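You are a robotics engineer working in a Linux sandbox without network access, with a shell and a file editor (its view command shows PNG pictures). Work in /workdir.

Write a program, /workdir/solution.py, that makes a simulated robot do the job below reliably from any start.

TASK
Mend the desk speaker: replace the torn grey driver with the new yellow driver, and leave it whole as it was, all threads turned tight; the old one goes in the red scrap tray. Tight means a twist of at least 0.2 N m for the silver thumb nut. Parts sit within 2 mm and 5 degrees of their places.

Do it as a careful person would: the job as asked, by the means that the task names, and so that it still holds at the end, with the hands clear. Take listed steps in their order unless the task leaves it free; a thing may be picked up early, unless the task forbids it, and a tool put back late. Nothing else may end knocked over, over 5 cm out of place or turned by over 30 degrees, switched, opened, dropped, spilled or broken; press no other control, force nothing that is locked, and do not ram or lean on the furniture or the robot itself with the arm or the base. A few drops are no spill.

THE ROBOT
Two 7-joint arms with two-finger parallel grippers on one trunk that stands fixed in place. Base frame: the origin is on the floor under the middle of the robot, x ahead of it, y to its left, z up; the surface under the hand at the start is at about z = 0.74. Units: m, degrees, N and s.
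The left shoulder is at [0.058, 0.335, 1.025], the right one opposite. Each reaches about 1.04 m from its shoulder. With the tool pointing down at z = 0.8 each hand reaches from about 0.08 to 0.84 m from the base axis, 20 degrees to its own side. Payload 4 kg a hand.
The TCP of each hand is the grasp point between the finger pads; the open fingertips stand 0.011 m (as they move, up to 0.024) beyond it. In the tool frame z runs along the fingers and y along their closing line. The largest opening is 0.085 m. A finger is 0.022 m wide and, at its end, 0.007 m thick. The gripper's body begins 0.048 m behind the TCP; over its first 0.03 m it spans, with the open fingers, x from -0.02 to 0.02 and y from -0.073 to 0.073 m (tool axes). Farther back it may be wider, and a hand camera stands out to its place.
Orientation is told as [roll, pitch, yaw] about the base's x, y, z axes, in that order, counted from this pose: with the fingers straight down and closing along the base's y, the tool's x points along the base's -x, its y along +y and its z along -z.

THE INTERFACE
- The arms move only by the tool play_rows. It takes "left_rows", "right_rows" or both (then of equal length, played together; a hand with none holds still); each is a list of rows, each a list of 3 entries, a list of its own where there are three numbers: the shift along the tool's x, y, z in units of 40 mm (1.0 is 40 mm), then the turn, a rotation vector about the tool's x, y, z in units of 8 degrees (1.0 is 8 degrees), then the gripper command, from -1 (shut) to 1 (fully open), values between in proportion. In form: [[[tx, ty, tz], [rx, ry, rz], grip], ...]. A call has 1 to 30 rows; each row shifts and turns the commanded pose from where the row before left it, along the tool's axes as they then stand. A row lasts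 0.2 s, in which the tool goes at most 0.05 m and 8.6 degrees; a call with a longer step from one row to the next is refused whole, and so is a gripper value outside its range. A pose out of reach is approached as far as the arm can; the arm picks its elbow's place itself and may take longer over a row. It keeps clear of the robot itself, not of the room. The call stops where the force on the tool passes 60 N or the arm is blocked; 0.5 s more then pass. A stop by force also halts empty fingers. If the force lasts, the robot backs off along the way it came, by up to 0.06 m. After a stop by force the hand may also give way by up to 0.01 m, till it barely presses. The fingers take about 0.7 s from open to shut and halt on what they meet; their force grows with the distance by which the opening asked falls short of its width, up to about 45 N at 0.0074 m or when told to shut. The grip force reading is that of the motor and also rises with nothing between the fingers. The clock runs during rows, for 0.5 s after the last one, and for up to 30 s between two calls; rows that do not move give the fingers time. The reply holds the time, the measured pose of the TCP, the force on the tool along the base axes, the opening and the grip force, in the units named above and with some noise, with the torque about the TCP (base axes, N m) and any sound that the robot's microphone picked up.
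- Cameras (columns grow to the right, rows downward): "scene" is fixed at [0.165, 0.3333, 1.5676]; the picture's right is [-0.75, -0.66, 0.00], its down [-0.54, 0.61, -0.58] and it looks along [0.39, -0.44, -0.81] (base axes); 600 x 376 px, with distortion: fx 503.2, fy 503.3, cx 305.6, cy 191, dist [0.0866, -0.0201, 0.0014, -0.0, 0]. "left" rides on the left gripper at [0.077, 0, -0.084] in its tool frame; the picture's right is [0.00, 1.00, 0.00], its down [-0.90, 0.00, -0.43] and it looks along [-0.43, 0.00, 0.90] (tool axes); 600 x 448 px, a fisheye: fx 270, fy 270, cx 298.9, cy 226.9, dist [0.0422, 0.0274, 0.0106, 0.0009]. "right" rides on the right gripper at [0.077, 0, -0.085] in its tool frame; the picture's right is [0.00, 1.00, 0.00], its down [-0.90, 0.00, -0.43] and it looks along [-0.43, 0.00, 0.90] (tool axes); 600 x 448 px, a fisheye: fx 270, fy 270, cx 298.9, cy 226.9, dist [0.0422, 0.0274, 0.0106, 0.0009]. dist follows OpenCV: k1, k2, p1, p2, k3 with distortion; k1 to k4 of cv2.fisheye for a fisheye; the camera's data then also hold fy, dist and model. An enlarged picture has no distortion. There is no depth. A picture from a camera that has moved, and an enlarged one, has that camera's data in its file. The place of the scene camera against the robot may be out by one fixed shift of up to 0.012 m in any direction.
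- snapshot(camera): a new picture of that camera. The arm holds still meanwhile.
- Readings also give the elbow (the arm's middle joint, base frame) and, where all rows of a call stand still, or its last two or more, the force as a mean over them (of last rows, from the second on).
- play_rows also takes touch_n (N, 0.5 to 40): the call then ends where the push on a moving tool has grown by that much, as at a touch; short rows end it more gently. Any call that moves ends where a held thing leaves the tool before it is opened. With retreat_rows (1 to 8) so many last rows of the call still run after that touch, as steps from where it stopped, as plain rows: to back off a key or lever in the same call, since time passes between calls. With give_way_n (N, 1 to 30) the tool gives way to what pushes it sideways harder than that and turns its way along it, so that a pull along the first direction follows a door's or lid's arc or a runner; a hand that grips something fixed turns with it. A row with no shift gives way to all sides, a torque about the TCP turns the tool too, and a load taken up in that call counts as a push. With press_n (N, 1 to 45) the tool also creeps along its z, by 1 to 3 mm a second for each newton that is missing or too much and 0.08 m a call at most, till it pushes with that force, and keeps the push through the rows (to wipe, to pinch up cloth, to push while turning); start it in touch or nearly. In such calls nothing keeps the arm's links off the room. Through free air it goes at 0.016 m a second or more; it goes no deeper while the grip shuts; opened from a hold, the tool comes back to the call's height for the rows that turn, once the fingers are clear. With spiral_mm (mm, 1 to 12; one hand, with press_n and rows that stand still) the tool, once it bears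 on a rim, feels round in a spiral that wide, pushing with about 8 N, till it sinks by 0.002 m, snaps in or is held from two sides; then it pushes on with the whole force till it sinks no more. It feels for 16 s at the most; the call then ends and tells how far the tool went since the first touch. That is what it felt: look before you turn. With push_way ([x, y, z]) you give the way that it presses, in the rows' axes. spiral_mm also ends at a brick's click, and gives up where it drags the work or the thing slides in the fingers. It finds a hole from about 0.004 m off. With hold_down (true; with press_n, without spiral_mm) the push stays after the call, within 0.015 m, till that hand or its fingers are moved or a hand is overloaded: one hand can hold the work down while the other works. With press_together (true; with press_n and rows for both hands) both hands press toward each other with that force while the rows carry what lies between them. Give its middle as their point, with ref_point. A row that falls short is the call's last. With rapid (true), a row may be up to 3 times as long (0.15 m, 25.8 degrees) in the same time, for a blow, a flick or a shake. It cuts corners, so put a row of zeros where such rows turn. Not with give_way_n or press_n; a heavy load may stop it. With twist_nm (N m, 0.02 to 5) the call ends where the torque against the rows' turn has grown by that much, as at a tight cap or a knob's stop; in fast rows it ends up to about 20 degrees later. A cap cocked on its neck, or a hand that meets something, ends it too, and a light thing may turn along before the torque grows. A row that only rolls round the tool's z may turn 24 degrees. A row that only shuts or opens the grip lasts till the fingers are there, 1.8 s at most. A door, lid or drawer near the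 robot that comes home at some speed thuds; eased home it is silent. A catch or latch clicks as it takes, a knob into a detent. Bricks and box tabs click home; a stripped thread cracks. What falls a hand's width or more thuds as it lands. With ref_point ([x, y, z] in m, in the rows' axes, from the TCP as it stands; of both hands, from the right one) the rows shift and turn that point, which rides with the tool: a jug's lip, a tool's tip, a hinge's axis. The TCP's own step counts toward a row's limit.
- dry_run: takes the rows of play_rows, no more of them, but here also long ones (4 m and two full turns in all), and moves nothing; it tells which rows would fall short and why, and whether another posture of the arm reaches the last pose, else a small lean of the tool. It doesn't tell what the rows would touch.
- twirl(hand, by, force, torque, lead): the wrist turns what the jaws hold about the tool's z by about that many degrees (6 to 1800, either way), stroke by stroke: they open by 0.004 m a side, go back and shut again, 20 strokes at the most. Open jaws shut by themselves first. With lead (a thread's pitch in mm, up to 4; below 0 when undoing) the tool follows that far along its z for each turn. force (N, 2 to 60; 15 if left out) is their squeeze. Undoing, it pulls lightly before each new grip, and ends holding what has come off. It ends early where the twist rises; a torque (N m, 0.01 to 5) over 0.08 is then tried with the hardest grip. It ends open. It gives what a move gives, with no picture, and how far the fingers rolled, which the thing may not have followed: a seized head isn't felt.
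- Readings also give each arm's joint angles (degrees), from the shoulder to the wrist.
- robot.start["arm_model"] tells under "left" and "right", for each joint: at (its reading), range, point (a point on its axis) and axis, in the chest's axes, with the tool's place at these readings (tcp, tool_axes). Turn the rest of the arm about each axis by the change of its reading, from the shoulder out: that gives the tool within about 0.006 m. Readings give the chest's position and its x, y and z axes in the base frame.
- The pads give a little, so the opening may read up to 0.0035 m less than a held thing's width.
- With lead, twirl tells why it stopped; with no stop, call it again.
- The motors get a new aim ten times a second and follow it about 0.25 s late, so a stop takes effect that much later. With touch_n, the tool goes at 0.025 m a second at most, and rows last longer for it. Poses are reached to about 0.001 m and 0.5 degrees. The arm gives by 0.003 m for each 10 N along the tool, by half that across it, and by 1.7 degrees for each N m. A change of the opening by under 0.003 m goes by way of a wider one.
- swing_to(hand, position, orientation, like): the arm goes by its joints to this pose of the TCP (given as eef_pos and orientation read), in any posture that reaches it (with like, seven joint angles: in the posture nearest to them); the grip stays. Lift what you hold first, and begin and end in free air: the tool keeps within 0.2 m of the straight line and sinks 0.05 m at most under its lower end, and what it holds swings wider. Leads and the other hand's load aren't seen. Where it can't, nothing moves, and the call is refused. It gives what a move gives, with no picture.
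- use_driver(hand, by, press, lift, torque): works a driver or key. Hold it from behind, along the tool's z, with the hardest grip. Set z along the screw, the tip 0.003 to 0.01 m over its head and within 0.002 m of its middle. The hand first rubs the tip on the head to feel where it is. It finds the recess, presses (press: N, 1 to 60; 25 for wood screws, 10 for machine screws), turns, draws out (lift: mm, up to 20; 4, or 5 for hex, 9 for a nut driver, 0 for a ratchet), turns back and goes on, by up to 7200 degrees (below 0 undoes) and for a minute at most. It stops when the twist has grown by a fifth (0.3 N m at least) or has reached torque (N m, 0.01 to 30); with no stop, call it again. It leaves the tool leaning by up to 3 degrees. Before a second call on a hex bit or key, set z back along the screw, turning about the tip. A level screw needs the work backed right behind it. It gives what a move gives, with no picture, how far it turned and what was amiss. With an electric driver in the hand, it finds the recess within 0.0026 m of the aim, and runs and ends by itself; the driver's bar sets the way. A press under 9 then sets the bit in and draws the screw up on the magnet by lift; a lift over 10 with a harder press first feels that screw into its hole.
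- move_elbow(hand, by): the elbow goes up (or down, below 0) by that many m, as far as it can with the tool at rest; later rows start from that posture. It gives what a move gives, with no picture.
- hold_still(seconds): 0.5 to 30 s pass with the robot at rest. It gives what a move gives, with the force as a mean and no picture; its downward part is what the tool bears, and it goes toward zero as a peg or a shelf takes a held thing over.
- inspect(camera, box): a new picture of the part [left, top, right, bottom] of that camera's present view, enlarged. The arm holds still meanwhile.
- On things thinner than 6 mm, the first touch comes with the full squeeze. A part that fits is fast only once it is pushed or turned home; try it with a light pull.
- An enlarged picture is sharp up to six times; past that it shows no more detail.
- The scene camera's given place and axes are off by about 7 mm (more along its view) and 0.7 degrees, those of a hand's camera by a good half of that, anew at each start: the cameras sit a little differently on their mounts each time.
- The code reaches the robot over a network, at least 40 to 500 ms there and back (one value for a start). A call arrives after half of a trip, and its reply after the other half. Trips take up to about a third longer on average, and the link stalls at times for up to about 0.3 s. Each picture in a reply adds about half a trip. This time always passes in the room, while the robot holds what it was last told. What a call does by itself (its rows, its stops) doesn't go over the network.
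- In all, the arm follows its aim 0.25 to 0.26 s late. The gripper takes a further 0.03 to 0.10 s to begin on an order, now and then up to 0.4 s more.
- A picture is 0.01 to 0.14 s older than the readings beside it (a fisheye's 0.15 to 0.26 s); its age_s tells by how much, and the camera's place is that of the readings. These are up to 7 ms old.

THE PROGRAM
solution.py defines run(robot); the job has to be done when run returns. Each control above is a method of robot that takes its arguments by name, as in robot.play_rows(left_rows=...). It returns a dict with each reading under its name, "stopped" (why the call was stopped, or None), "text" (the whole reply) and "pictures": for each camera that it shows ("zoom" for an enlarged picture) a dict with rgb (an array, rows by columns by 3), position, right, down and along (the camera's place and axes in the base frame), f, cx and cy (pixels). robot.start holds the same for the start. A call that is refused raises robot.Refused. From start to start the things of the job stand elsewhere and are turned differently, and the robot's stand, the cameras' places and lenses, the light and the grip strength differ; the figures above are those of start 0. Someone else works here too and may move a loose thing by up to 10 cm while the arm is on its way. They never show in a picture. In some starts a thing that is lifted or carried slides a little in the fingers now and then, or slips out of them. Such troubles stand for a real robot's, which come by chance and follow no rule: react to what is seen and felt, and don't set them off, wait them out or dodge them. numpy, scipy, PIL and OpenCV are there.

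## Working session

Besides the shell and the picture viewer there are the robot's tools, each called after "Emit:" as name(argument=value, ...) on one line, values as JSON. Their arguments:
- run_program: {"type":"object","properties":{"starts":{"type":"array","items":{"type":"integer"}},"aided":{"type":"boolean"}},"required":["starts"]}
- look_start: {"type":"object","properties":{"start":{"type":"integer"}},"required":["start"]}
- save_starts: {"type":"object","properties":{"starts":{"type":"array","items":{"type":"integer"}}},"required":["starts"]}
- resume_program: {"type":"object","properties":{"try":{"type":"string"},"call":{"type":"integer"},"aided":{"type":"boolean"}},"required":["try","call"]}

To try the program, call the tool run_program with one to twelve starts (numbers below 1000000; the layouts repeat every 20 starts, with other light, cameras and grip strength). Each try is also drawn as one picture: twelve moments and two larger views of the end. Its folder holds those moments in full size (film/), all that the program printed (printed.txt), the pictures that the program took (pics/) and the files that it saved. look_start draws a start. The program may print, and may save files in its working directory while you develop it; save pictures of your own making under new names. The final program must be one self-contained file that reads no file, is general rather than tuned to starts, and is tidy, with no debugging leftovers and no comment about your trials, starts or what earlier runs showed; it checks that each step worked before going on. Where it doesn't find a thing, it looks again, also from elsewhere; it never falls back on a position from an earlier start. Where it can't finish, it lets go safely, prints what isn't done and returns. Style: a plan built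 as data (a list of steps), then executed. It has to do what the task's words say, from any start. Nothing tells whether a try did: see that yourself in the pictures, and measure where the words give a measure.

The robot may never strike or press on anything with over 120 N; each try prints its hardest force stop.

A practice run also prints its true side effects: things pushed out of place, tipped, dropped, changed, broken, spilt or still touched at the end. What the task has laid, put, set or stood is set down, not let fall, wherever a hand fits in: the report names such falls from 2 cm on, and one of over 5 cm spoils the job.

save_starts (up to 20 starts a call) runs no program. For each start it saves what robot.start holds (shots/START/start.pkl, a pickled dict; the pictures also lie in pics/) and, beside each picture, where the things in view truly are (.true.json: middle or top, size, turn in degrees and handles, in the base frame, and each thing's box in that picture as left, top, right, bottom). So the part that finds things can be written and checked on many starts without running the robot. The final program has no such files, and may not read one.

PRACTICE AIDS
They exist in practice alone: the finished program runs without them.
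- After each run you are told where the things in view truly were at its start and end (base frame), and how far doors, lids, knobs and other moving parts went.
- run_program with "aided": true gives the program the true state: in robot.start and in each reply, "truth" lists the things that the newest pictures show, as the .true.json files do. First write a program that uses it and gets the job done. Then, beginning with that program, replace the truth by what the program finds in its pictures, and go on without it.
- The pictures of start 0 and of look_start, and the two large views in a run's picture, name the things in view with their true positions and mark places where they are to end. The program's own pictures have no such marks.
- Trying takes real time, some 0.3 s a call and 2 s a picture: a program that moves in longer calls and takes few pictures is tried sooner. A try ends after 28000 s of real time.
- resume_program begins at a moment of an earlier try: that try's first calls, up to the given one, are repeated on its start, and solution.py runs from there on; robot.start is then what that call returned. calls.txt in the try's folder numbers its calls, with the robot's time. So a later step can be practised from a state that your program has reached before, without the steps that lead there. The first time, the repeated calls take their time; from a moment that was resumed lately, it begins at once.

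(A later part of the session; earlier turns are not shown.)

```bash
cd /workdir; python3 -c "
import json,pickle
for s in range(20):
    T={}
    for c in ['scene','left','right']:
        for t in json.load(open(f'shots/{s}/pics/000_{c}.true.json'))['things']:
            T[(t['name'],tuple(t.get('centre',t.get('top'))))]=t
    d=pickle.load(open(f'shots/{s}/start.pkl','rb'))
    print('==',s,d['left_eef_pos'],d['right_eef_pos'],d['left_orientation'],d['right_orientation'],d['pictures']['scene']['position'], d['chest position'])
    for k,t in T.items():
        if k[0] in('scrap','red rubber washer') : continue
        print('   ',k[0],k[1],t['size'],t['yaw'],t.get('tilt'),t.get('foot_top_z'))
" | head -330
```

```text
== 0 [0.4963, 0.2216, 1.0342] [0.4964, -0.2214, 1.0513] [0.0, 0.0, 0.0] [0.0, 0.0, 0.0] [0.165  0.3333 1.5676] [0.0002, -0.0002, 1.0249]
    wooden speaker cabinet (0.513, -0.054, 0.796) [0.2, 0.11, 0.112] -93.0 0 [0.74, 0.852]
    new yellow driver (0.542, -0.27, 0.758) [0.056, 0.056, 0.036] -107.0 0 [0.74, 0.776]
    black clamp plate (0.514, -0.03, 0.82) [0.122, 0.06, 0.004] -93.0 0 [0.818, 0.822]
    silver grille (0.514, -0.03, 0.826) [0.122, 0.057, 0.009] -93.0 0 [0.822, 0.831]
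    silver thumb nut (0.516, 0.017, 0.847) [0.026, 0.026, 0.014] -93.0 0 [0.84, 0.854]
    silver thumb nut (0.511, -0.077, 0.847) [0.026, 0.026, 0.014] -93.0 0 [0.84, 0.854]
    torn grey driver (0.514, -0.03, 0.8) [0.056, 0.056, 0.036] -93.0 0 [0.782, 0.818]
    red scrap tray (0.61, 0.205, 0.755) [0.12, 0.12, 0.03] -90.0 0 [0.74, 0.77]
    desk speaker leaflet (0.716, -0.103, 0.873) [0.42, 0.193, 0.265] -89.0 0 [0.74, 1.005]
    red silicone pad (0.425, 0.405, 0.744) [0.056, 0.104, 0.008] 0.0 0 [0.74, 0.748]
    press plate (0.595, 0.415, 0.757) [0.13, 0.14, 0.034] -90.0 0 [0.74, 0.774]
    yellow buffer (0.442, 0.55, 0.746) [0.02, 0.02, 0.012] -90.0 0 [0.74, 0.752]
    black thumb nut (0.382, 0.539, 0.747) [0.028, 0.028, 0.014] -90.0 0 [0.74, 0.754]
== 1 [0.5387, 0.0698, 1.0572] [0.4942, -0.3903, 1.027] [0.0, -0.1, 0.1] [0.0, 0.0, 0.0] [0.1639 0.3476 1.5199] [-0.0001, 0.0001, 1.0248]
    wooden speaker cabinet (0.435, -0.152, 0.796) [0.2, 0.11, 0.112] -135.0 0 [0.74, 0.852]
    new yellow driver (0.447, -0.336, 0.758) [0.056, 0.056, 0.036] -103.0 0 [0.74, 0.776]
    black clamp plate (0.452, -0.135, 0.82) [0.122, 0.06, 0.004] -135.0 0 [0.818, 0.822]
    silver grille (0.452, -0.135, 0.826) [0.122, 0.057, 0.009] -135.0 0 [0.822, 0.831]
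    silver thumb nut (0.486, -0.102, 0.847) [0.026, 0.026, 0.014] -135.0 0 [0.84, 0.854]
    silver thumb nut (0.419, -0.169, 0.847) [0.026, 0.026, 0.014] -135.0 0 [0.84, 0.854]
    torn grey driver (0.452, -0.135, 0.8) [0.056, 0.056, 0.036] -135.0 0 [0.782, 0.818]
    red scrap tray (0.51, 0.105, 0.755) [0.12, 0.12, 0.03] -90.0 0 [0.74, 0.77]
    desk speaker leaflet (0.671, -0.181, 0.873) [0.42, 0.193, 0.265] -91.0 0 [0.74, 1.005]
    press plate (0.495, 0.315, 0.757) [0.13, 0.14, 0.034] -90.0 0 [0.74, 0.774]
    red silicone pad (0.325, 0.305, 0.744) [0.056, 0.104, 0.008] 0.0 0 [0.74, 0.748]
== 2 [0.4707, 0.2718, 1.1068] [0.4456, -0.1136, 1.1072] [0.0, 0.0, 0.0] [0.0, 0.0, 0.0] [0.0701 0.488  1.4376] [-0.0002, 0.0002, 1.0248]
    wooden speaker cabinet (0.449, -0.02, 0.796) [0.2, 0.11, 0.112] -101.0 0 [0.74, 0.852]
    new yellow driver (0.476, -0.258, 0.758) [0.056, 0.056, 0.036] -97.0 0 [0.74, 0.776]
    black clamp plate (0.453, 0.003, 0.82) [0.122, 0.06, 0.004] -101.0 0 [0.818, 0.822]
    silver grille (0.453, 0.003, 0.826) [0.122, 0.057, 0.009] -101.0 0 [0.822, 0.831]
    silver thumb nut (0.462, 0.05, 0.847) [0.026, 0.026, 0.014] -101.0 0 [0.84, 0.854]
    silver thumb nut (0.445, -0.043, 0.847) [0.026, 0.026, 0.014] -101.0 0 [0.84, 0.854]
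    torn grey driver (0.453, 0.003, 0.8) [0.056, 0.056, 0.036] -101.0 0 [0.782, 0.818]
    red scrap tray (0.56, 0.205, 0.755) [0.12, 0.12, 0.03] -90.0 0 [0.74, 0.77]
    desk speaker leaflet (0.727, -0.121, 0.873) [0.42, 0.193, 0.265] -94.0 0 [0.74, 1.005]
    press plate (0.545, 0.415, 0.757) [0.13, 0.14, 0.034] -90.0 0 [0.74, 0.774]
    red silicone pad (0.375, 0.405, 0.744) [0.056, 0.104, 0.008] 0.0 0 [0.74, 0.748]
== 3 [0.5361, 0.0897, 1.0105] [0.4594, -0.2906, 1.0278] [0.0, 0.0, 0.0] [0.0, -0.1, 0.0] [0.0827 0.2491 1.508 ] [-0.0001, 0.0001, 1.0248]
    wooden speaker cabinet (0.49, -0.166, 0.796) [0.2, 0.11, 0.112] -91.0 0 [0.74, 0.852]
    new yellow driver (0.516, -0.3, 0.758) [0.056, 0.056, 0.036] -82.0 0 [0.74, 0.776]
    black clamp plate (0.49, -0.142, 0.82) [0.122, 0.06, 0.004] -91.0 0 [0.818, 0.822]
    silver grille (0.49, -0.142, 0.826) [0.122, 0.057, 0.009] -91.0 0 [0.822, 0.831]
    silver thumb nut (0.491, -0.095, 0.847) [0.026, 0.026, 0.014] -91.0 0 [0.84, 0.854]
    silver thumb nut (0.489, -0.189, 0.847) [0.026, 0.026, 0.014] -91.0 0 [0.84, 0.854]
    torn grey driver (0.49, -0.142, 0.8) [0.056, 0.056, 0.036] -91.0 0 [0.782, 0.818]
    red scrap tray (0.487, 0.077, 0.755) [0.12, 0.12, 0.03] -170.0 0 [0.74, 0.77]
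    desk speaker leaflet (0.687, -0.079, 0.873) [0.42, 0.193, 0.265] -87.0 0 [0.74, 1.005]
    press plate (0.495, 0.365, 0.757) [0.13, 0.14, 0.034] -90.0 0 [0.74, 0.774]
    red silicone pad (0.325, 0.355, 0.744) [0.056, 0.104, 0.008] 0.0 0 [0.74, 0.748]
== 4 [0.4996, 0.2146, 1.0626] [0.4463, -0.1101, 1.0866] [-0.1, -0.1, 0.1] [0.0, 0.0, 0.0] [0.0309 0.1346 1.9907] [0.0, 0.0002, 1.0248]
    wooden speaker cabinet (0.438, -0.02, 0.796) [0.2, 0.11, 0.112] -68.0 0 [0.74, 0.852]
    new yellow driver (0.549, -0.202, 0.758) [0.056, 0.056, 0.036] -79.0 0 [0.74, 0.776]
    black clamp plate (0.429, 0.002, 0.82) [0.122, 0.06, 0.004] -68.0 0 [0.818, 0.822]
    silver grille (0.429, 0.002, 0.826) [0.122, 0.057, 0.009] -68.0 0 [0.822, 0.831]
    silver thumb nut (0.411, 0.045, 0.847) [0.026, 0.026, 0.014] -68.0 0 [0.84, 0.854]
    silver thumb nut (0.446, -0.042, 0.847) [0.026, 0.026, 0.014] -68.0 0 [0.84, 0.854]
    torn grey driver (0.429, 0.002, 0.8) [0.056, 0.056, 0.036] -68.0 0 [0.782, 0.818]
    red scrap tray (0.56, 0.205, 0.755) [0.12, 0.12, 0.03] -90.0 0 [0.74, 0.77]
    press plate (0.545, 0.415, 0.757) [0.13, 0.14, 0.034] -90.0 0 [0.74, 0.774]
    red silicone pad (0.375, 0.405, 0.744) [0.056, 0.104, 0.008] 0.0 0 [0.74, 0.748]
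    desk speaker leaflet (0.742, 0.012, 0.873) [0.42, 0.193, 0.265] -92.0 0 [0.74, 1.005]
== 5 [0.5435, 0.0107, 1.0651] [0.4617, -0.3859, 1.0737] [0.0, 0.0, 0.0] [0.0, 0.0, 0.0] [0.0766 0.0253 1.6618] [0.0, -0.0002, 1.0247]
    wooden speaker cabinet (0.386, -0.219, 0.796) [0.2, 0.11, 0.112] -65.0 0 [0.74, 0.852]
    new yellow driver (0.512, -0.338, 0.758) [0.056, 0.056, 0.036] -90.0 0 [0.74, 0.776]
    black clamp plate (0.375, -0.197, 0.82) [0.122, 0.06, 0.004] -65.0 0 [0.818, 0.822]
    silver grille (0.375, -0.197, 0.826) [0.122, 0.057, 0.009] -65.0 0 [0.822, 0.831]
    silver thumb nut (0.355, -0.155, 0.847) [0.026, 0.026, 0.014] -65.0 0 [0.84, 0.854]
    silver thumb nut (0.396, -0.24, 0.847) [0.026, 0.026, 0.014] -65.0 0 [0.84, 0.854]
    torn grey driver (0.375, -0.197, 0.8) [0.056, 0.056, 0.036] -65.0 0 [0.782, 0.818]
    desk speaker leaflet (0.668, -0.147, 0.873) [0.42, 0.193, 0.265] -88.0 0 [0.74, 1.005]
    red scrap tray (0.428, 0.063, 0.755) [0.12, 0.12, 0.03] 55.0 0 [0.74, 0.77]
== 6 [0.3762, 0.0009, 1.0262] [0.4663, -0.4156, 1.038] [0.0, 0.0, 0.0] [0.0, -0.1, 0.1] [ 0.1023 -0.5677  1.501 ] [-0.0001, 0.0001, 1.0248]
    wooden speaker cabinet (0.45, -0.242, 0.796) [0.2, 0.11, 0.112] -116.0 0 [0.74, 0.852]
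    new yellow driver (0.474, -0.383, 0.758) [0.056, 0.056, 0.036] -101.0 0 [0.74, 0.776]
    black clamp plate (0.461, -0.22, 0.82) [0.122, 0.06, 0.004] -116.0 0 [0.818, 0.822]
    silver grille (0.461, -0.22, 0.826) [0.122, 0.057, 0.009] -116.0 0 [0.822, 0.831]
    silver thumb nut (0.481, -0.178, 0.847) [0.026, 0.026, 0.014] -116.0 0 [0.84, 0.854]
    silver thumb nut (0.44, -0.263, 0.847) [0.026, 0.026, 0.014] -116.0 0 [0.84, 0.854]
    torn grey driver (0.461, -0.22, 0.8) [0.056, 0.056, 0.036] -116.0 0 [0.782, 0.818]
    red scrap tray (0.462, -0.03, 0.755) [0.12, 0.12, 0.03] -17.0 0 [0.74, 0.77]
    red silicone pad (0.325, 0.255, 0.744) [0.056, 0.104, 0.008] 0.0 0 [0.74, 0.748]
    desk speaker leaflet (0.688, -0.155, 0.873) [0.42, 0.193, 0.265] -93.0 0 [0.74, 1.005]
    press plate (0.495, 0.265, 0.757) [0.13, 0.14, 0.034] -90.0 0 [0.74, 0.774]
== 7 [0.4451, 0.1153, 1.056] [0.4061, -0.2156, 1.1088] [0.0, 0.0, 0.0] [0.0, -0.1, 0.0] [ 0.0399 -0.3605  1.4767] [-0.0, 0.0, 1.0248]
    wooden speaker cabinet (0.409, -0.09, 0.796) [0.2, 0.11, 0.112] -100.0 0 [0.74, 0.852]
    new yellow driver (0.48, -0.182, 0.758) [0.056, 0.056, 0.036] -77.0 0 [0.74, 0.776]
    black clamp plate (0.413, -0.066, 0.82) [0.122, 0.06, 0.004] -100.0 0 [0.818, 0.822]
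    silver grille (0.413, -0.066, 0.826) [0.122, 0.057, 0.009] -100.0 0 [0.822, 0.831]
    silver thumb nut (0.422, -0.02, 0.847) [0.026, 0.026, 0.014] -100.0 0 [0.84, 0.854]
    silver thumb nut (0.405, -0.113, 0.847) [0.026, 0.026, 0.014] -100.0 0 [0.84, 0.854]
    torn grey driver (0.413, -0.066, 0.8) [0.056, 0.056, 0.036] -100.0 0 [0.782, 0.818]
    red scrap tray (0.431, 0.127, 0.755) [0.12, 0.12, 0.03] 103.0 0 [0.74, 0.77]
    desk speaker leaflet (0.686, -0.084, 0.873) [0.42, 0.193, 0.265] -101.0 0 [0.74, 1.005]
== 8 [0.4539, 0.0727, 1.0584] [0.396, -0.3721, 1.1051] [0.0, 0.0, 0.0] [0.0, 0.0, 0.0] [0.0489 0.8203 1.4748] [-0.0, 0.0001, 1.0248]
    wooden speaker cabinet (0.43, -0.16, 0.796) [0.2, 0.11, 0.112] -23.0 0 [0.74, 0.852]
    black clamp plate (0.408, -0.15, 0.82) [0.122, 0.06, 0.004] -23.0 0 [0.818, 0.822]
    silver grille (0.408, -0.15, 0.826) [0.122, 0.057, 0.009] -23.0 0 [0.822, 0.831]
    silver thumb nut (0.365, -0.132, 0.847) [0.026, 0.026, 0.014] -23.0 0 [0.84, 0.854]
    silver thumb nut (0.452, -0.169, 0.847) [0.026, 0.026, 0.014] -23.0 0 [0.84, 0.854]
    torn grey driver (0.408, -0.15, 0.8) [0.056, 0.056, 0.036] -23.0 0 [0.782, 0.818]
    red scrap tray (0.423, 0.092, 0.755) [0.12, 0.12, 0.03] -76.0 0 [0.74, 0.77]
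    desk speaker leaflet (0.693, -0.075, 0.873) [0.42, 0.193, 0.265] -89.0 0 [0.74, 1.005]
== 9 [0.5426, 0.025, 1.1008] [0.4714, -0.4136, 1.0332] [0.0, 0.0, 0.0] [0.0, -0.1, 0.1] [ 0.1718 -0.0346  1.6638] [-0.0002, -0.0001, 1.0247]
    wooden speaker cabinet (0.391, -0.182, 0.796) [0.2, 0.11, 0.112] -130.0 0 [0.74, 0.852]
    new yellow driver (0.46, -0.327, 0.758) [0.056, 0.056, 0.036] -82.0 0 [0.74, 0.776]
    black clamp plate (0.407, -0.163, 0.82) [0.122, 0.06, 0.004] -130.0 0 [0.818, 0.822]
    silver grille (0.407, -0.163, 0.826) [0.122, 0.057, 0.009] -130.0 0 [0.822, 0.831]
    silver thumb nut (0.437, -0.127, 0.847) [0.026, 0.026, 0.014] -130.0 0 [0.84, 0.854]
    silver thumb nut (0.376, -0.199, 0.847) [0.026, 0.026, 0.014] -130.0 0 [0.84, 0.854]
    torn grey driver (0.407, -0.163, 0.8) [0.056, 0.056, 0.036] -130.0 0 [0.782, 0.818]
    desk speaker leaflet (0.673, -0.222, 0.873) [0.42, 0.193, 0.265] -94.0 0 [0.74, 1.005]
    red scrap tray (0.445, 0.035, 0.755) [0.12, 0.12, 0.03] 33.0 0 [0.74, 0.77]
== 10 [0.4542, -0.072, 1.0805] [0.459, -0.5962, 1.0441] [0.0, 0.0, 0.0] [0.0, 0.0, 0.0] [ 0.3027 -0.2185  1.7119] [-0.0001, 0.0, 1.0247]
    wooden speaker cabinet (0.5, -0.313, 0.812) [0.2, 0.11, 0.112] -21.0 10 [0.74, 0.883]
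    new yellow driver (0.605, -0.333, 0.763) [0.056, 0.056, 0.036] -79.0 8 [0.74, 0.786]
    black clamp plate (0.475, -0.303, 0.832) [0.122, 0.06, 0.004] -22.0 10 [0.819, 0.844]
    silver grille (0.475, -0.302, 0.838) [0.122, 0.057, 0.009] -22.0 10 [0.823, 0.853]
    silver thumb nut (0.427, -0.285, 0.85) [0.026, 0.026, 0.014] -21.0 10 [0.841, 0.859]
    silver thumb nut (0.514, -0.318, 0.866) [0.026, 0.026, 0.014] -21.0 10 [0.857, 0.875]
    torn grey driver (0.477, -0.305, 0.812) [0.056, 0.056, 0.036] -25.0 10 [0.789, 0.834]
    red scrap tray (0.517, -0.132, 0.755) [0.12, 0.12, 0.03] 27.0 0 [0.74, 0.77]
    desk speaker leaflet (0.786, -0.224, 0.873) [0.42, 0.193, 0.265] -88.0 0 [0.74, 1.005]
== 11 [0.4533, 0.0764, 1.0351] [0.4797, -0.2556, 1.0566] [-0.1, 0.0, 0.1] [0.0, 0.0, 0.0] [0.0081 0.3656 1.4462] [0.0001, 0.0002, 1.0249]
    wooden speaker cabinet (0.393, -0.134, 0.796) [0.2, 0.11, 0.112] -140.0 0 [0.74, 0.852]
    new yellow driver (0.374, -0.346, 0.758) [0.056, 0.056, 0.036] -113.0 0 [0.74, 0.776]
    black clamp plate (0.412, -0.118, 0.82) [0.122, 0.06, 0.004] -140.0 0 [0.818, 0.822]
    silver grille (0.412, -0.118, 0.826) [0.122, 0.057, 0.009] -140.0 0 [0.822, 0.831]
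    silver thumb nut (0.447, -0.088, 0.847) [0.026, 0.026, 0.014] -140.0 0 [0.84, 0.854]
    silver thumb nut (0.376, -0.149, 0.847) [0.026, 0.026, 0.014] -140.0 0 [0.84, 0.854]
    torn grey driver (0.412, -0.118, 0.8) [0.056, 0.056, 0.036] -140.0 0 [0.782, 0.818]
    red scrap tray (0.51, 0.105, 0.755) [0.12, 0.12, 0.03] -90.0 0 [0.74, 0.77]
    desk speaker leaflet (0.681, -0.184, 0.873) [0.42, 0.193, 0.265] -87.0 0 [0.74, 1.005]
    press plate (0.495, 0.315, 0.757) [0.13, 0.14, 0.034] -90.0 0 [0.74, 0.774]
    red silicone pad (0.325, 0.305, 0.744) [0.056, 0.104, 0.008] 0.0 0 [0.74, 0.748]
== 12 [0.4542, 0.0725, 1.0315] [0.4168, -0.3494, 1.1108] [0.0, 0.0, 0.0] [0.0, -0.1, 0.0] [-0.0436  0.3443  1.2932] [-0.0001, 0.0001, 1.0248]
    wooden speaker cabinet (0.392, -0.186, 0.796) [0.2, 0.11, 0.112] -140.0 0 [0.74, 0.852]
    new yellow driver (0.449, -0.421, 0.758) [0.056, 0.056, 0.036] -90.0 0 [0.74, 0.776]
    black clamp plate (0.41, -0.171, 0.82) [0.122, 0.06, 0.004] -140.0 0 [0.818, 0.822]
    silver grille (0.41, -0.171, 0.826) [0.122, 0.057, 0.009] -140.0 0 [0.822, 0.831]
    silver thumb nut (0.446, -0.14, 0.847) [0.026, 0.026, 0.014] -140.0 0 [0.84, 0.854]
    silver thumb nut (0.374, -0.201, 0.847) [0.026, 0.026, 0.014] -140.0 0 [0.84, 0.854]
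    torn grey driver (0.41, -0.171, 0.8) [0.056, 0.056, 0.036] -140.0 0 [0.782, 0.818]
    red scrap tray (0.51, 0.005, 0.755) [0.12, 0.12, 0.03] -90.0 0 [0.74, 0.77]
    press plate (0.495, 0.215, 0.757) [0.13, 0.14, 0.034] -90.0 0 [0.74, 0.774]
    red silicone pad (0.325, 0.205, 0.744) [0.056, 0.104, 0.008] 0.0 0 [0.74, 0.748]
    desk speaker leaflet (0.683, -0.196, 0.873) [0.42, 0.193, 0.265] -90.0 0 [0.74, 1.005]
    yellow buffer (0.342, 0.35, 0.746) [0.02, 0.02, 0.012] -90.0 0 [0.74, 0.752]
    black thumb nut (0.282, 0.339, 0.747) [0.028, 0.028, 0.014] -90.0 0 [0.74, 0.754]
== 13 [0.4522, 0.083, 1.0756] [0.5227, -0.3466, 1.018] [-0.1, 0.0, 0.0] [0.0, 0.0, 0.0] [ 0.0709 -0.4821  1.5257] [-0.0001, -0.0002, 1.0248]
    wooden speaker cabinet (0.438, -0.146, 0.796) [0.2, 0.11, 0.112] -122.0 0 [0.74, 0.852]
    new yellow driver (0.465, -0.349, 0.758) [0.056, 0.056, 0.036] -97.0 0 [0.74, 0.776]
    black clamp plate (0.45, -0.126, 0.82) [0.122, 0.06, 0.004] -122.0 0 [0.818, 0.822]
    silver grille (0.45, -0.126, 0.826) [0.122, 0.057, 0.009] -122.0 0 [0.822, 0.831]
    silver thumb nut (0.475, -0.086, 0.847) [0.026, 0.026, 0.014] -122.0 0 [0.84, 0.854]
    silver thumb nut (0.426, -0.166, 0.847) [0.026, 0.026, 0.014] -122.0 0 [0.84, 0.854]
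    torn grey driver (0.45, -0.126, 0.8) [0.056, 0.056, 0.036] -122.0 0 [0.782, 0.818]
    red scrap tray (0.51, 0.105, 0.755) [0.12, 0.12, 0.03] -90.0 0 [0.74, 0.77]
    desk speaker leaflet (0.694, -0.126, 0.873) [0.42, 0.193, 0.265] -89.0 0 [0.74, 1.005]
    press plate (0.495, 0.315, 0.757) [0.13, 0.14, 0.034] -90.0 0 [0.74, 0.774]
    red silicone pad (0.325, 0.305, 0.744) [0.056, 0.104, 0.008] 0.0 0 [0.74, 0.748]
== 14 [0.376, -0.0137, 1.0337] [0.4347, -0.6465, 1.0238] [0.0, 0.0, 0.0] [0.0, 0.0, 0.0] [-0.477   0.2077  1.5169] [0.0, 0.0001, 1.0251]
    wooden speaker cabinet (0.403, -0.348, 0.796) [0.2, 0.11, 0.112] -68.0 0 [0.74, 0.852]
    new yellow driver (0.453, -0.466, 0.758) [0.056, 0.056, 0.036] -91.0 0 [0.74, 0.776]
    black clamp plate (0.394, -0.325, 0.82) [0.122, 0.06, 0.004] -68.0 0 [0.818, 0.822]
    silver grille (0.394, -0.325, 0.826) [0.122, 0.057, 0.009] -68.0 0 [0.822, 0.831]
    silver thumb nut (0.377, -0.282, 0.847) [0.026, 0.026, 0.014] -68.0 0 [0.84, 0.854]
    silver thumb nut (0.412, -0.369, 0.847) [0.026, 0.026, 0.014] -68.0 0 [0.84, 0.854]
    torn grey driver (0.394, -0.325, 0.8) [0.056, 0.056, 0.036] -68.0 0 [0.782, 0.818]
    red scrap tray (0.419, -0.073, 0.755) [0.12, 0.12, 0.03] 180.0 0 [0.74, 0.77]
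    red silicone pad (0.325, 0.205, 0.744) [0.056, 0.104, 0.008] 0.0 0 [0.74, 0.748]
    press plate (0.495, 0.215, 0.757) [0.13, 0.14, 0.034] -90.0 0 [0.74, 0.774]
    desk speaker leaflet (0.646, -0.244, 0.873) [0.42, 0.193, 0.265] -78.0 0 [0.74, 1.005]
== 15 [0.3758, 0.0184, 1.0092] [0.5249, -0.5389, 1.0172] [0.0, 0.0, 0.0] [0.0, 0.0, 0.1] [-0.0386  0.2358  1.4517] [-0.0001, -0.0, 1.0249]
    wooden speaker cabinet (0.47, -0.215, 0.796) [0.2, 0.11, 0.112] -107.0 0 [0.74, 0.852]
    new yellow driver (0.494, -0.365, 0.758) [0.056, 0.056, 0.036] -103.0 0 [0.74, 0.776]
    black clamp plate (0.477, -0.192, 0.82) [0.122, 0.06, 0.004] -107.0 0 [0.818, 0.822]
    silver grille (0.477, -0.192, 0.826) [0.122, 0.057, 0.009] -107.0 0 [0.822, 0.831]
    silver thumb nut (0.491, -0.147, 0.847) [0.026, 0.026, 0.014] -107.0 0 [0.84, 0.854]
    silver thumb nut (0.463, -0.237, 0.847) [0.026, 0.026, 0.014] -107.0 0 [0.84, 0.854]
    torn grey driver (0.477, -0.192, 0.8) [0.056, 0.056, 0.036] -107.0 0 [0.782, 0.818]
    red scrap tray (0.455, 0.035, 0.755) [0.12, 0.12, 0.03] 58.0 0 [0.74, 0.77]
    desk speaker leaflet (0.681, -0.14, 0.873) [0.42, 0.193, 0.265] -92.0 0 [0.74, 1.005]
    red silicone pad (0.325, 0.305, 0.744) [0.056, 0.104, 0.008] 0.0 0 [0.74, 0.748]
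    press plate (0.495, 0.315, 0.757) [0.13, 0.14, 0.034] -90.0 0 [0.74, 0.774]
== 16 [0.5031, 0.2059, 1.0427] [0.4002, -0.2269, 1.1077] [0.0, 0.0, 0.0] [0.0, -0.1, 0.0] [ 0.1376 -0.1768  1.7123] [-0.0001, -0.0001, 1.0247]
    wooden speaker cabinet (0.511, -0.113, 0.796) [0.2, 0.11, 0.112] -50.0 0 [0.74, 0.852]
    new yellow driver (0.65, -0.356, 0.758) [0.056, 0.056, 0.036] -91.0 0 [0.74, 0.776]
    black clamp plate (0.496, -0.095, 0.82) [0.122, 0.06, 0.004] -50.0 0 [0.818, 0.822]
    silver grille (0.496, -0.095, 0.826) [0.122, 0.057, 0.009] -50.0 0 [0.822, 0.831]
    silver thumb nut (0.465, -0.059, 0.847) [0.026, 0.026, 0.014] -50.0 0 [0.84, 0.854]
    silver thumb nut (0.526, -0.13, 0.847) [0.026, 0.026, 0.014] -50.0 0 [0.84, 0.854]
    torn grey driver (0.496, -0.095, 0.8) [0.056, 0.056, 0.036] -50.0 0 [0.782, 0.818]
    red scrap tray (0.56, 0.155, 0.755) [0.12, 0.12, 0.03] -90.0 0 [0.74, 0.77]
    press plate (0.545, 0.365, 0.757) [0.13, 0.14, 0.034] -90.0 0 [0.74, 0.774]
    red silicone pad (0.375, 0.355, 0.744) [0.056, 0.104, 0.008] 0.0 0 [0.74, 0.748]
    desk speaker leaflet (0.737, -0.053, 0.873) [0.42, 0.193, 0.265] -91.0 0 [0.74, 1.005]
    yellow buffer (0.392, 0.5, 0.746) [0.02, 0.02, 0.012] -90.0 0 [0.74, 0.752]
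    black thumb nut (0.332, 0.489, 0.747) [0.028, 0.028, 0.014] -90.0 0 [0.74, 0.754]
== 17 [0.5409, 0.0505, 1.0625] [0.436, -0.3249, 1.0651] [0.0, 0.0, 0.0] [0.0, -0.1, 0.0] [0.183  0.0499 1.6683] [0.0002, 0.0, 1.0248]
    wooden speaker cabinet (0.493, -0.196, 0.796) [0.2, 0.11, 0.112] -128.0 0 [0.74, 0.852]
    new yellow driver (0.52, -0.348, 0.758) [0.056, 0.056, 0.036] -110.0 0 [0.74, 0.776]
    black clamp plate (0.508, -0.177, 0.82) [0.122, 0.06, 0.004] -128.0 0 [0.818, 0.822]
    silver grille (0.508, -0.177, 0.826) [0.122, 0.057, 0.009] -128.0 0 [0.822, 0.831]
    silver thumb nut (0.537, -0.141, 0.847) [0.026, 0.026, 0.014] -128.0 0 [0.84, 0.854]
    silver thumb nut (0.478, -0.214, 0.847) [0.026, 0.026, 0.014] -128.0 0 [0.84, 0.854]
    torn grey driver (0.508, -0.177, 0.8) [0.056, 0.056, 0.036] -128.0 0 [0.782, 0.818]
    desk speaker leaflet (0.732, 0.004, 0.873) [0.42, 0.193, 0.265] -90.0 0 [0.74, 1.005]
    red scrap tray (0.517, 0.079, 0.755) [0.12, 0.12, 0.03] -58.0 0 [0.74, 0.77]
    press plate (0.545, 0.365, 0.757) [0.13, 0.14, 0.034] -90.0 0 [0.74, 0.774]
== 18 [0.3756, 0.0226, 1.0175] [0.4887, -0.5624, 1.0497] [0.0, 0.0, 0.0] [0.0, -0.1, 0.0] [-0.3497  0.4067  1.6442] [-0.0, 0.0001, 1.0247]
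    wooden speaker cabinet (0.379, -0.212, 0.796) [0.2, 0.11, 0.112] -73.0 0 [0.74, 0.852]
    new yellow driver (0.507, -0.368, 0.758) [0.056, 0.056, 0.036] -89.0 0 [0.74, 0.776]
    black clamp plate (0.372, -0.189, 0.82) [0.122, 0.06, 0.004] -73.0 0 [0.818, 0.822]
    silver grille (0.372, -0.189, 0.826) [0.122, 0.057, 0.009] -73.0 0 [0.822, 0.831]
    silver thumb nut (0.358, -0.144, 0.847) [0.026, 0.026, 0.014] -73.0 0 [0.84, 0.854]
    silver thumb nut (0.386, -0.234, 0.847) [0.026, 0.026, 0.014] -73.0 0 [0.84, 0.854]
    torn grey driver (0.372, -0.189, 0.8) [0.056, 0.056, 0.036] -73.0 0 [0.782, 0.818]
    red scrap tray (0.51, 0.055, 0.755) [0.12, 0.12, 0.03] -90.0 0 [0.74, 0.77]
    red silicone pad (0.325, 0.255, 0.744) [0.056, 0.104, 0.008] 0.0 0 [0.74, 0.748]
    press plate (0.495, 0.265, 0.757) [0.13, 0.14, 0.034] -90.0 0 [0.74, 0.774]
    desk speaker leaflet (0.695, -0.143, 0.873) [0.42, 0.193, 0.265] -89.0 0 [0.74, 1.005]
== 19 [0.5007, 0.2109, 1.0334] [0.5219, -0.1515, 1.0256] [0.0, 0.0, 0.0] [0.0, -0.1, 0.0] [0.0236 0.4536 1.3948] [-0.0001, 0.0, 1.025]
    wooden speaker cabinet (0.433, -0.024, 0.796) [0.2, 0.11, 0.112] -89.0 0 [0.74, 0.852]
    new yellow driver (0.513, -0.228, 0.758) [0.056, 0.056, 0.036] -84.0 0 [0.74, 0.776]
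    black clamp plate (0.433, 0.0, 0.82) [0.122, 0.06, 0.004] -89.0 0 [0.818, 0.822]
    silver grille (0.433, 0.0, 0.826) [0.122, 0.057, 0.009] -89.0 0 [0.822, 0.831]
    silver thumb nut (0.432, 0.047, 0.847) [0.026, 0.026, 0.014] -89.0 0 [0.84, 0.854]
    silver thumb nut (0.433, -0.047, 0.847) [0.026, 0.026, 0.014] -89.0 0 [0.84, 0.854]
    torn grey driver (0.433, 0.0, 0.8) [0.056, 0.056, 0.036] -89.0 0 [0.782, 0.818]
    desk speaker leaflet (0.671, -0.142, 0.873) [0.42, 0.193, 0.265] -91.0 0 [0.74, 1.005]
    red scrap tray (0.56, 0.155, 0.755) [0.12, 0.12, 0.03] -90.0 0 [0.74, 0.77]
    press plate (0.545, 0.365, 0.757) [0.13, 0.14, 0.034] -90.0 0 [0.74, 0.774]
    red silicone pad (0.375, 0.355, 0.744) [0.056, 0.104, 0.008] 0.0 0 [0.74, 0.748]
    yellow buffer (0.392, 0.5, 0.746) [0.02, 0.02, 0.012] -90.0 0 [0.74, 0.752]
    black thumb nut (0.332, 0.489, 0.747) [0.028, 0.028, 0.014] -90.0 0 [0.74, 0.754]
```

```bash
cd /workdir; python3 -c "
from PIL import Image
for c in ['scene']:
    W,H=600,376
    im=Image.new('RGB',(W*3,H*4))
    for s in range(12):
        im.paste(Image.open(f'shots/{s}/pics/000_{c}.png'),((s%3)*W,(s//3)*H))
    im.save('/tmp/m_'+c+'.png')
"
```

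```text
(no output)
```

View /tmp/m_scene.png

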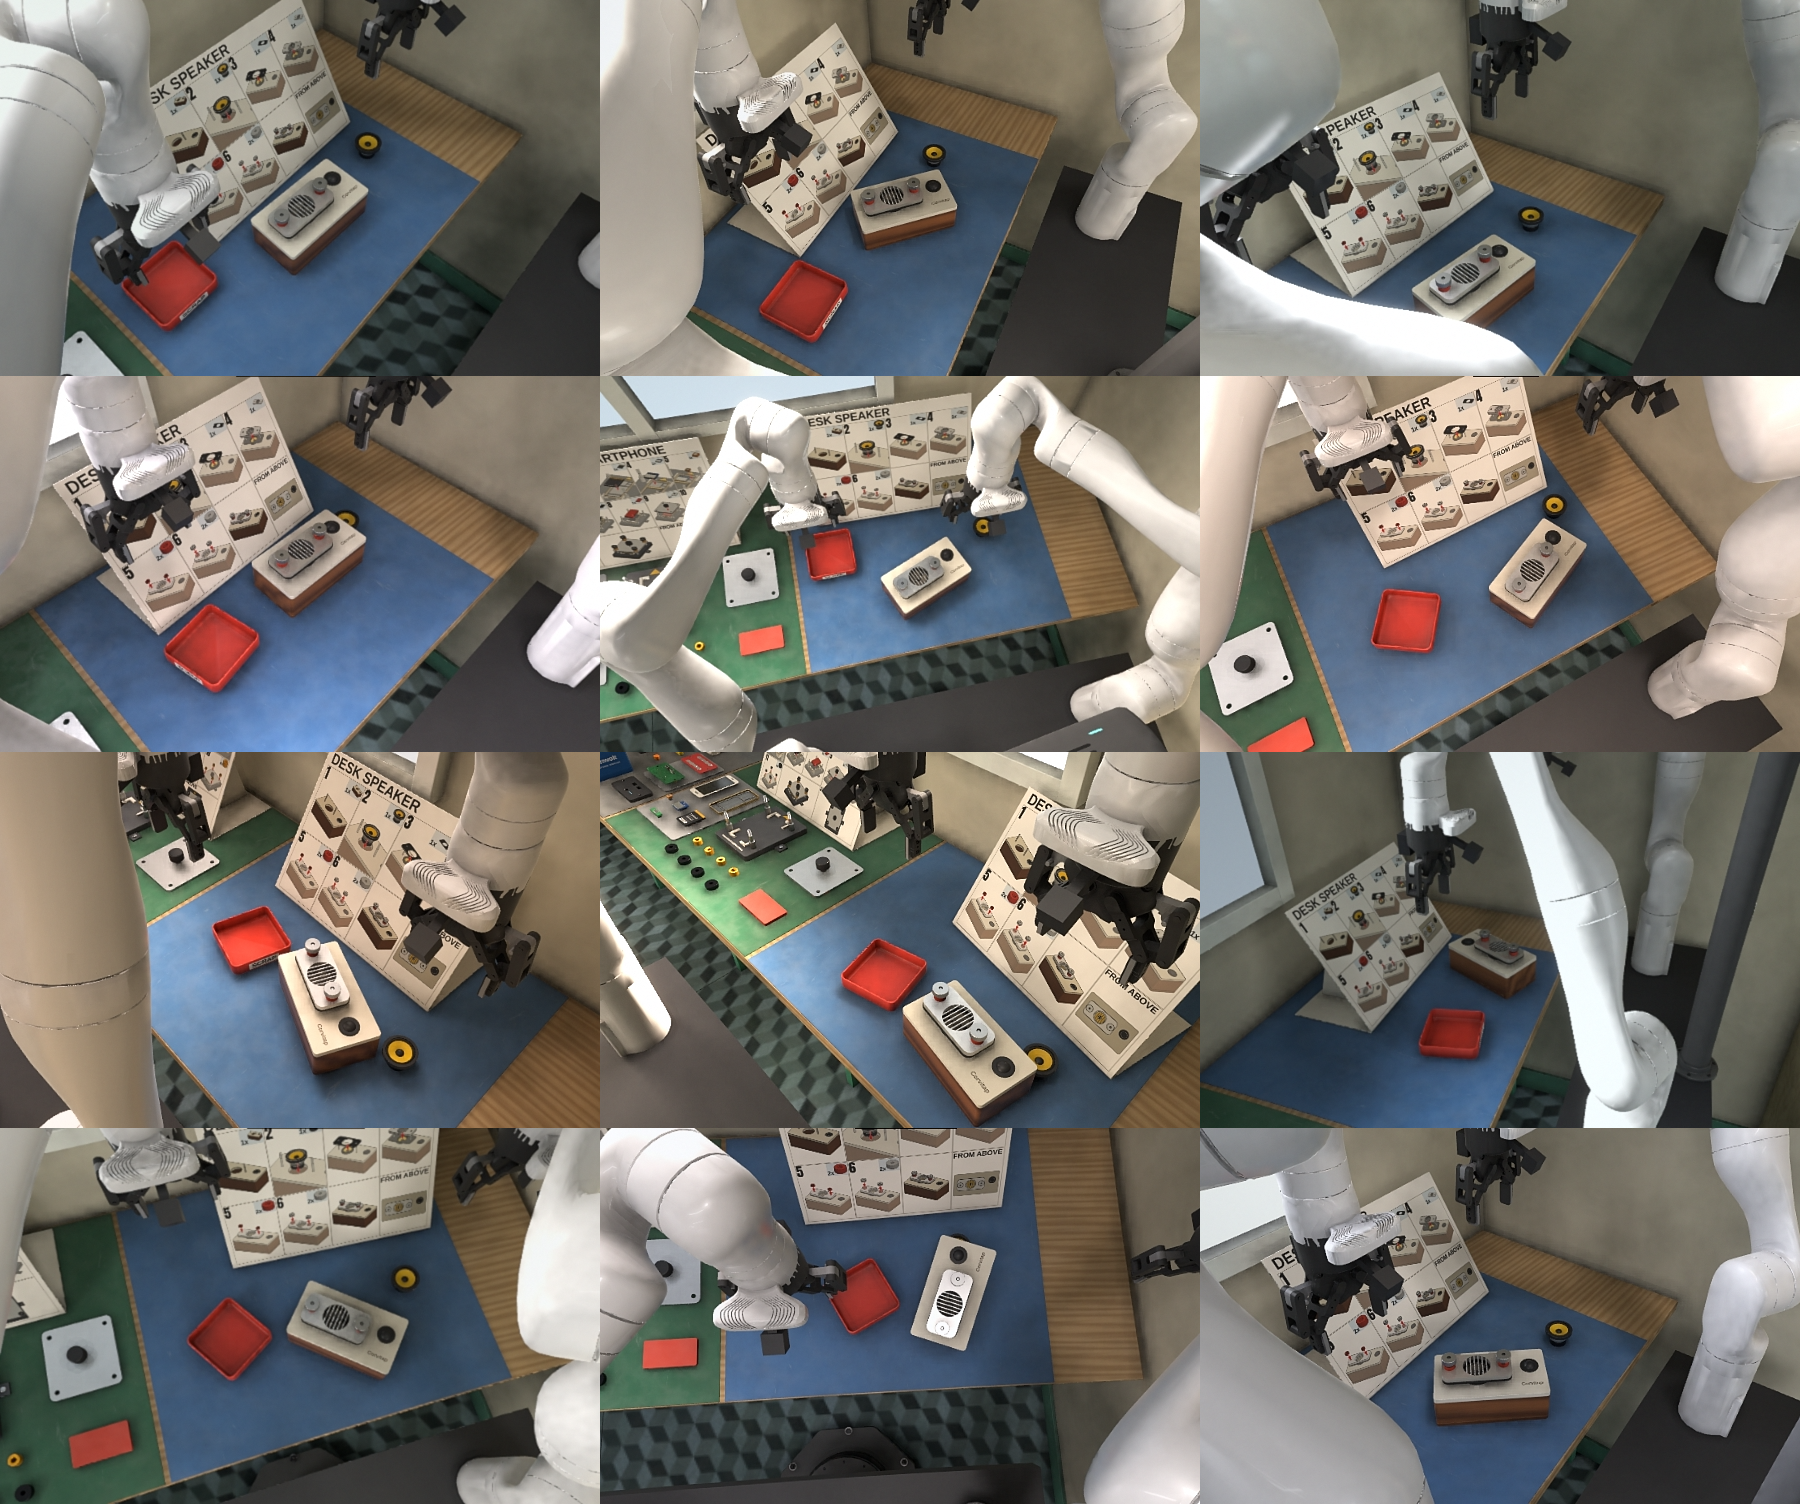

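```bash
cd /workdir; python3 -c "
from PIL import Image
for c in ['right']:
    W,H=600,448
    im=Image.new('RGB',(W*3,H*3))
    for i,s in enumerate([3,7,8,10,12,14,16,18,5]):
        im.paste(Image.open(f'shots/{s}/pics/000_{c}.png'),((i%3)*W,(i//3)*H))
    im.save('/tmp/m_'+c+'.png')
"; cat shots/8/pics/000_right.true.json | head -c 1500
```

```text
{"time_s": 0.0, "things": [{"name": "wooden speaker cabinet", "centre": [0.43, -0.16, 0.796], "size": [0.2, 0.11, 0.112], "yaw": -23.0, "tilt": 0, "foot_top_z": [0.74, 0.852], "box": [365, 106, 493, 249]}, {"name": "black clamp plate", "centre": [0.408, -0.15, 0.82], "size": [0.122, 0.06, 0.004], "yaw": -23.0, "tilt": 0, "foot_top_z": [0.818, 0.822], "box": [411, 129, 463, 206]}, {"name": "silver grille", "centre": [0.408, -0.15, 0.826], "size": [0.122, 0.057, 0.009], "yaw": -23.0, "tilt": 0, "foot_top_z": [0.822, 0.831], "box": [413, 129, 479, 213]}, {"name": "red rubber washer", "centre": [0.365, -0.132, 0.835], "size": [0.02, 0.02, 0.009], "yaw": -23.0, "tilt": 0, "foot_top_z": [0.831, 0.84], "box": [459, 142, 469, 156]}, {"name": "red rubber washer", "centre": [0.452, -0.169, 0.835], "size": [0.02, 0.02, 0.009], "yaw": -23.0, "tilt": 0, "foot_top_z": [0.831, 0.84], "box": [429, 198, 439, 209]}, {"name": "silver thumb nut", "centre": [0.365, -0.132, 0.847], "size": [0.026, 0.026, 0.014], "yaw": -23.0, "tilt": 0, "foot_top_z": [0.84, 0.854], "box": [462, 140, 483, 162]}, {"name": "silver thumb nut", "centre": [0.452, -0.169, 0.847], "size": [0.026, 0.026, 0.014], "yaw": -23.0, "tilt": 0, "foot_top_z": [0.84, 0.854], "box": [431, 199, 449, 218]}, {"name": "torn grey driver", "centre": [0.408, -0.15, 0.8], "size": [0.056, 0.056, 0.036], "yaw": -23.0, "tilt": 0, "foot_top_z": [0.782, 0.818], "box": [427, 158, 461, 190]},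 {"name": "scrap", "top": [0.423, 0.092, 0.744], "size": 
```

View /tmp/m_right.png

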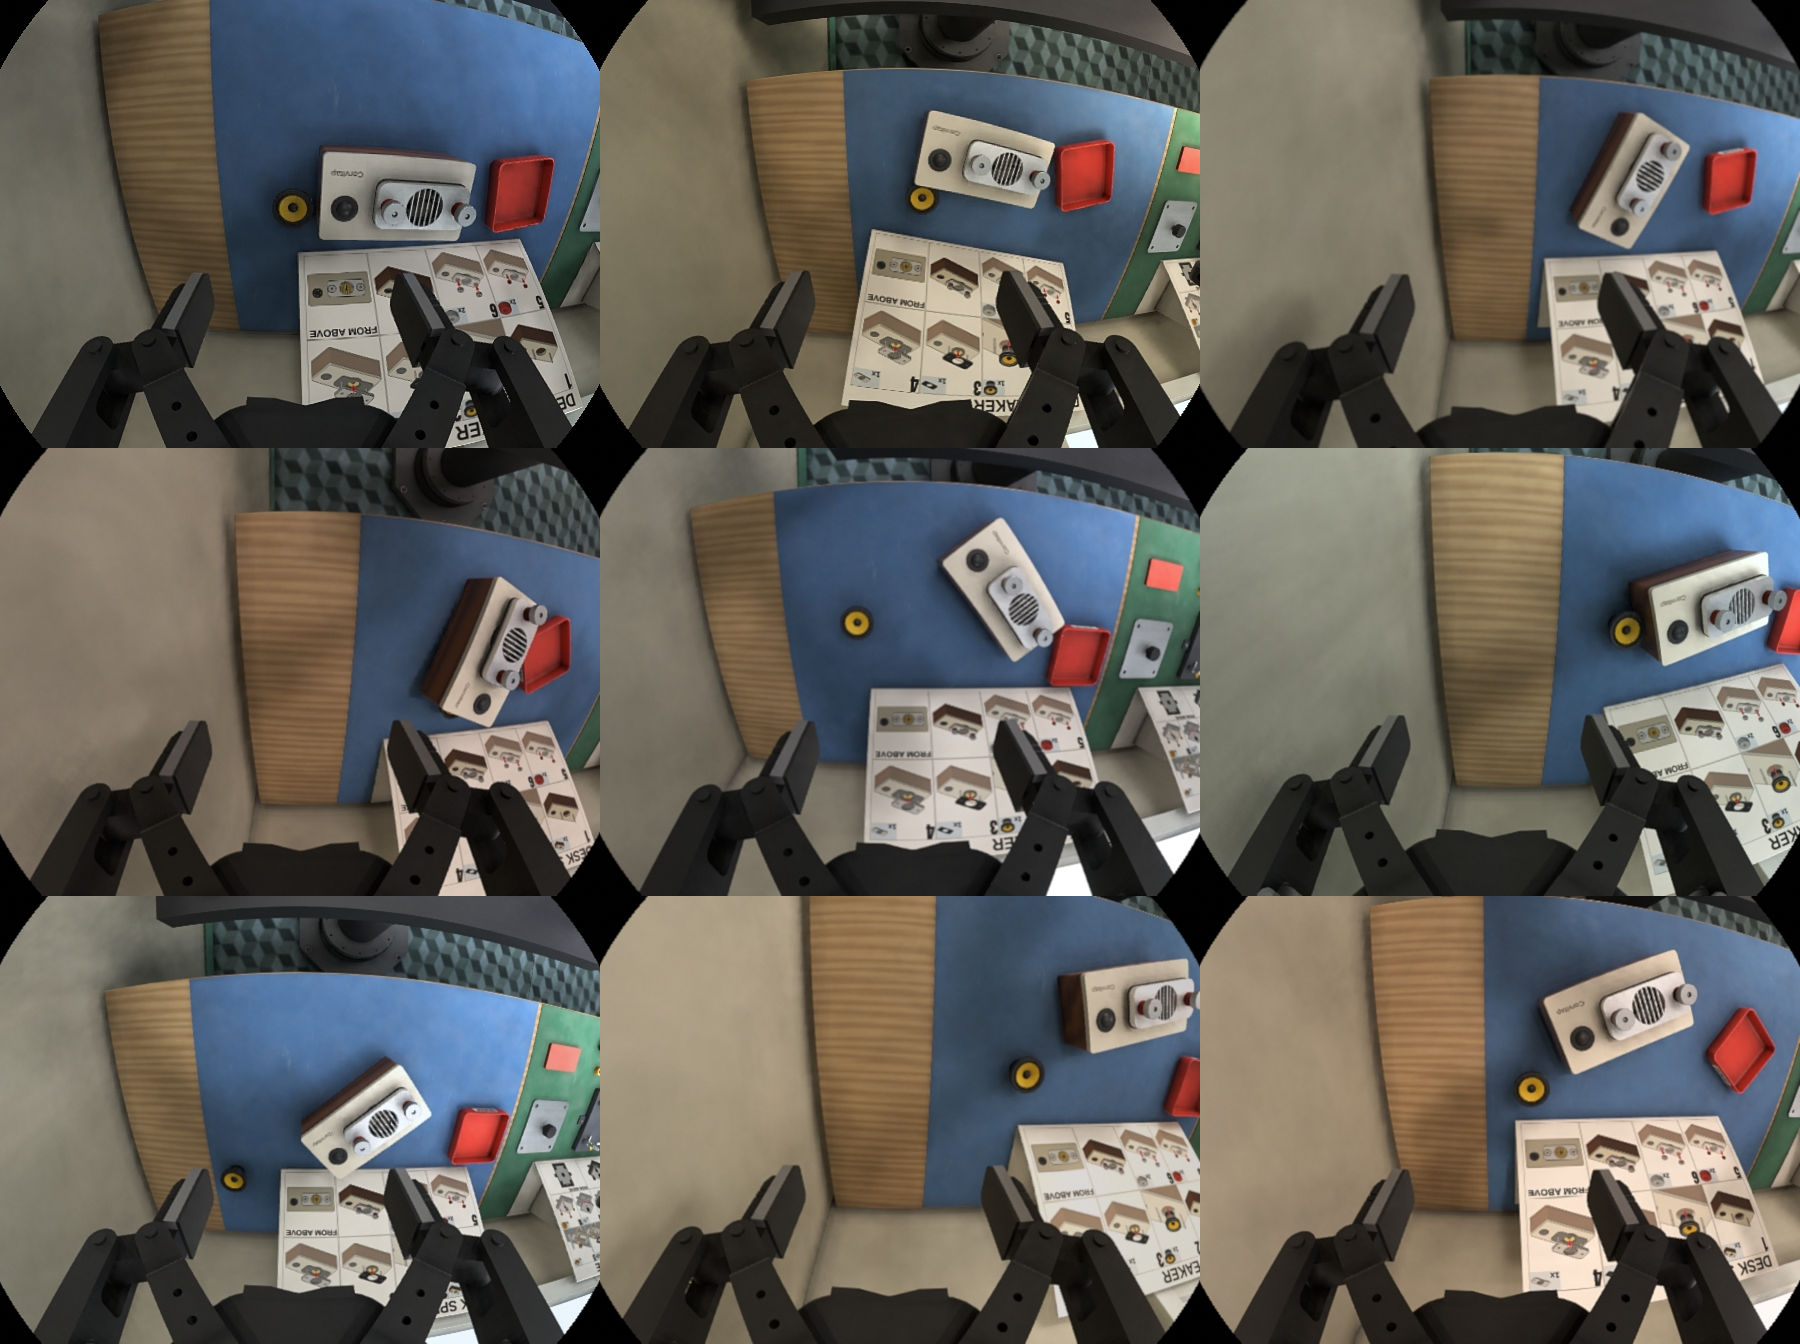

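```bash
mkdir -p /workdir/dev && cd /workdir && cat > dev/base.py <<'EOF'
import numpy as np, cv2, pickle, os
from scipy.spatial.transform import Rotation as Rot
R0 = np.diag([-1.0, 1.0, -1.0])
def ori(rpy):
    return Rot.from_euler('xyz', rpy, degrees=True).as_matrix() @ R0
class Arm:
    def __init__(s, robot, side):
        s.r, s.side = robot, side
        s.last = robot.start
        s.grip = 1.0
    def pose(s):
        return np.array(s.last[s.side+'_eef_pos']), ori(s.last[s.side+'_orientation'])
    def rows(s, p, R, grip, step=0.04, turn=7.5):
        p0, Ra = s.pose()
        rv = Rot.from_matrix(Ra.T @ R).as_rotvec()
        n = int(max(1, np.ceil(np.linalg.norm(p-p0)/step), np.ceil(np.degrees(np.linalg.norm(rv))/turn)))
        out = []
        Rc = Ra
        for i in range(n):
            d = Rc.T @ (p-p0)/n
            out.append([(d/0.04).tolist(), (np.degrees(rv)/n/8).tolist(), grip])
            Rc = Rc @ Rot.from_rotvec(rv/n).as_matrix()
        return out
    def play(s, rows, **kw):
        s.last = s.r.play_rows(**{s.side+'_rows': rows}, **kw)
        return s.last
    def go(s, p, rpy=None, grip=None, step=0.04, **kw):
        if grip is not None: s.grip = grip
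        R = s.pose()[1] if rpy is None else ori(rpy)
        rows = s.rows(np.array(p, float), R, s.grip, step)
        while rows:
            s.play(rows[:30], **kw); rows = rows[30:]
            if s.last['stopped']: print('STOP', s.last['stopped']); break
        return s.last
    def gap(s, g):
        s.grip = g/0.085*2-1
        return s.play([[[0,0,0],[0,0,0],s.grip]])
    def show(s, tag=''):
        l, k = s.last, s.side
        print(tag, l['time'], l[k+'_eef_pos'], l[k+'_orientation'], 'F', l[k+'_ft_force'], 'T', l[k+'_wrist_torque'], 'gap', l[k+'_finger_gap'], l[k+'_grasp_force'], l['stopped'])
EOF
cat dev/base.py > solution.py; cat >> solution.py <<'EOF'
def run(robot):
    print(os.getcwd(), os.path.exists('/workdir/dev/base.py'))
    a = Arm(robot, 'right'); b = Arm(robot,'left')
    print(robot.start.get('truth'))
    r=b.go([0.45,0.35,1.1],[0,0,0])
    print(r['text'], r.keys(), r['pictures'].keys())
    a.go([0.52,-0.1,1.02],[0,-25,0])
    r=robot.snapshot(camera='right'); print(r['text'])
    r=robot.inspect(camera='right', box=[50,100,300,350]); print(r['text']); print({k:v for k,v in r['pictures']['zoom'].items() if k!='rgb'}, r['pictures']['zoom']['rgb'].shape)
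    robot.inspect(camera='scene', box=[140,0,360,240])
    a.go([0.55,-0.04,0.94],[0,0,0])
    robot.snapshot(camera='right')
    robot.inspect(camera='right', box=[150,80,450,300])
    a.go([0.46,-0.04,0.87],[0,-35,0])
    robot.snapshot(camera='right')
    robot.inspect(camera='right', box=[150,80,450,300])
    a.go([0.46,-0.04,0.95],[0,-35,0])
    a.go([0.48,-0.27,0.95],[0,-35,0])
    a.go([0.48,-0.27,0.79],[0,-35,0])
    robot.snapshot(camera='right')
    robot.inspect(camera='right', box=[200,130,400,300])
    a.go([0.48,-0.27,0.95],[0,0,0])
EOF
```

```text
(no output)
```

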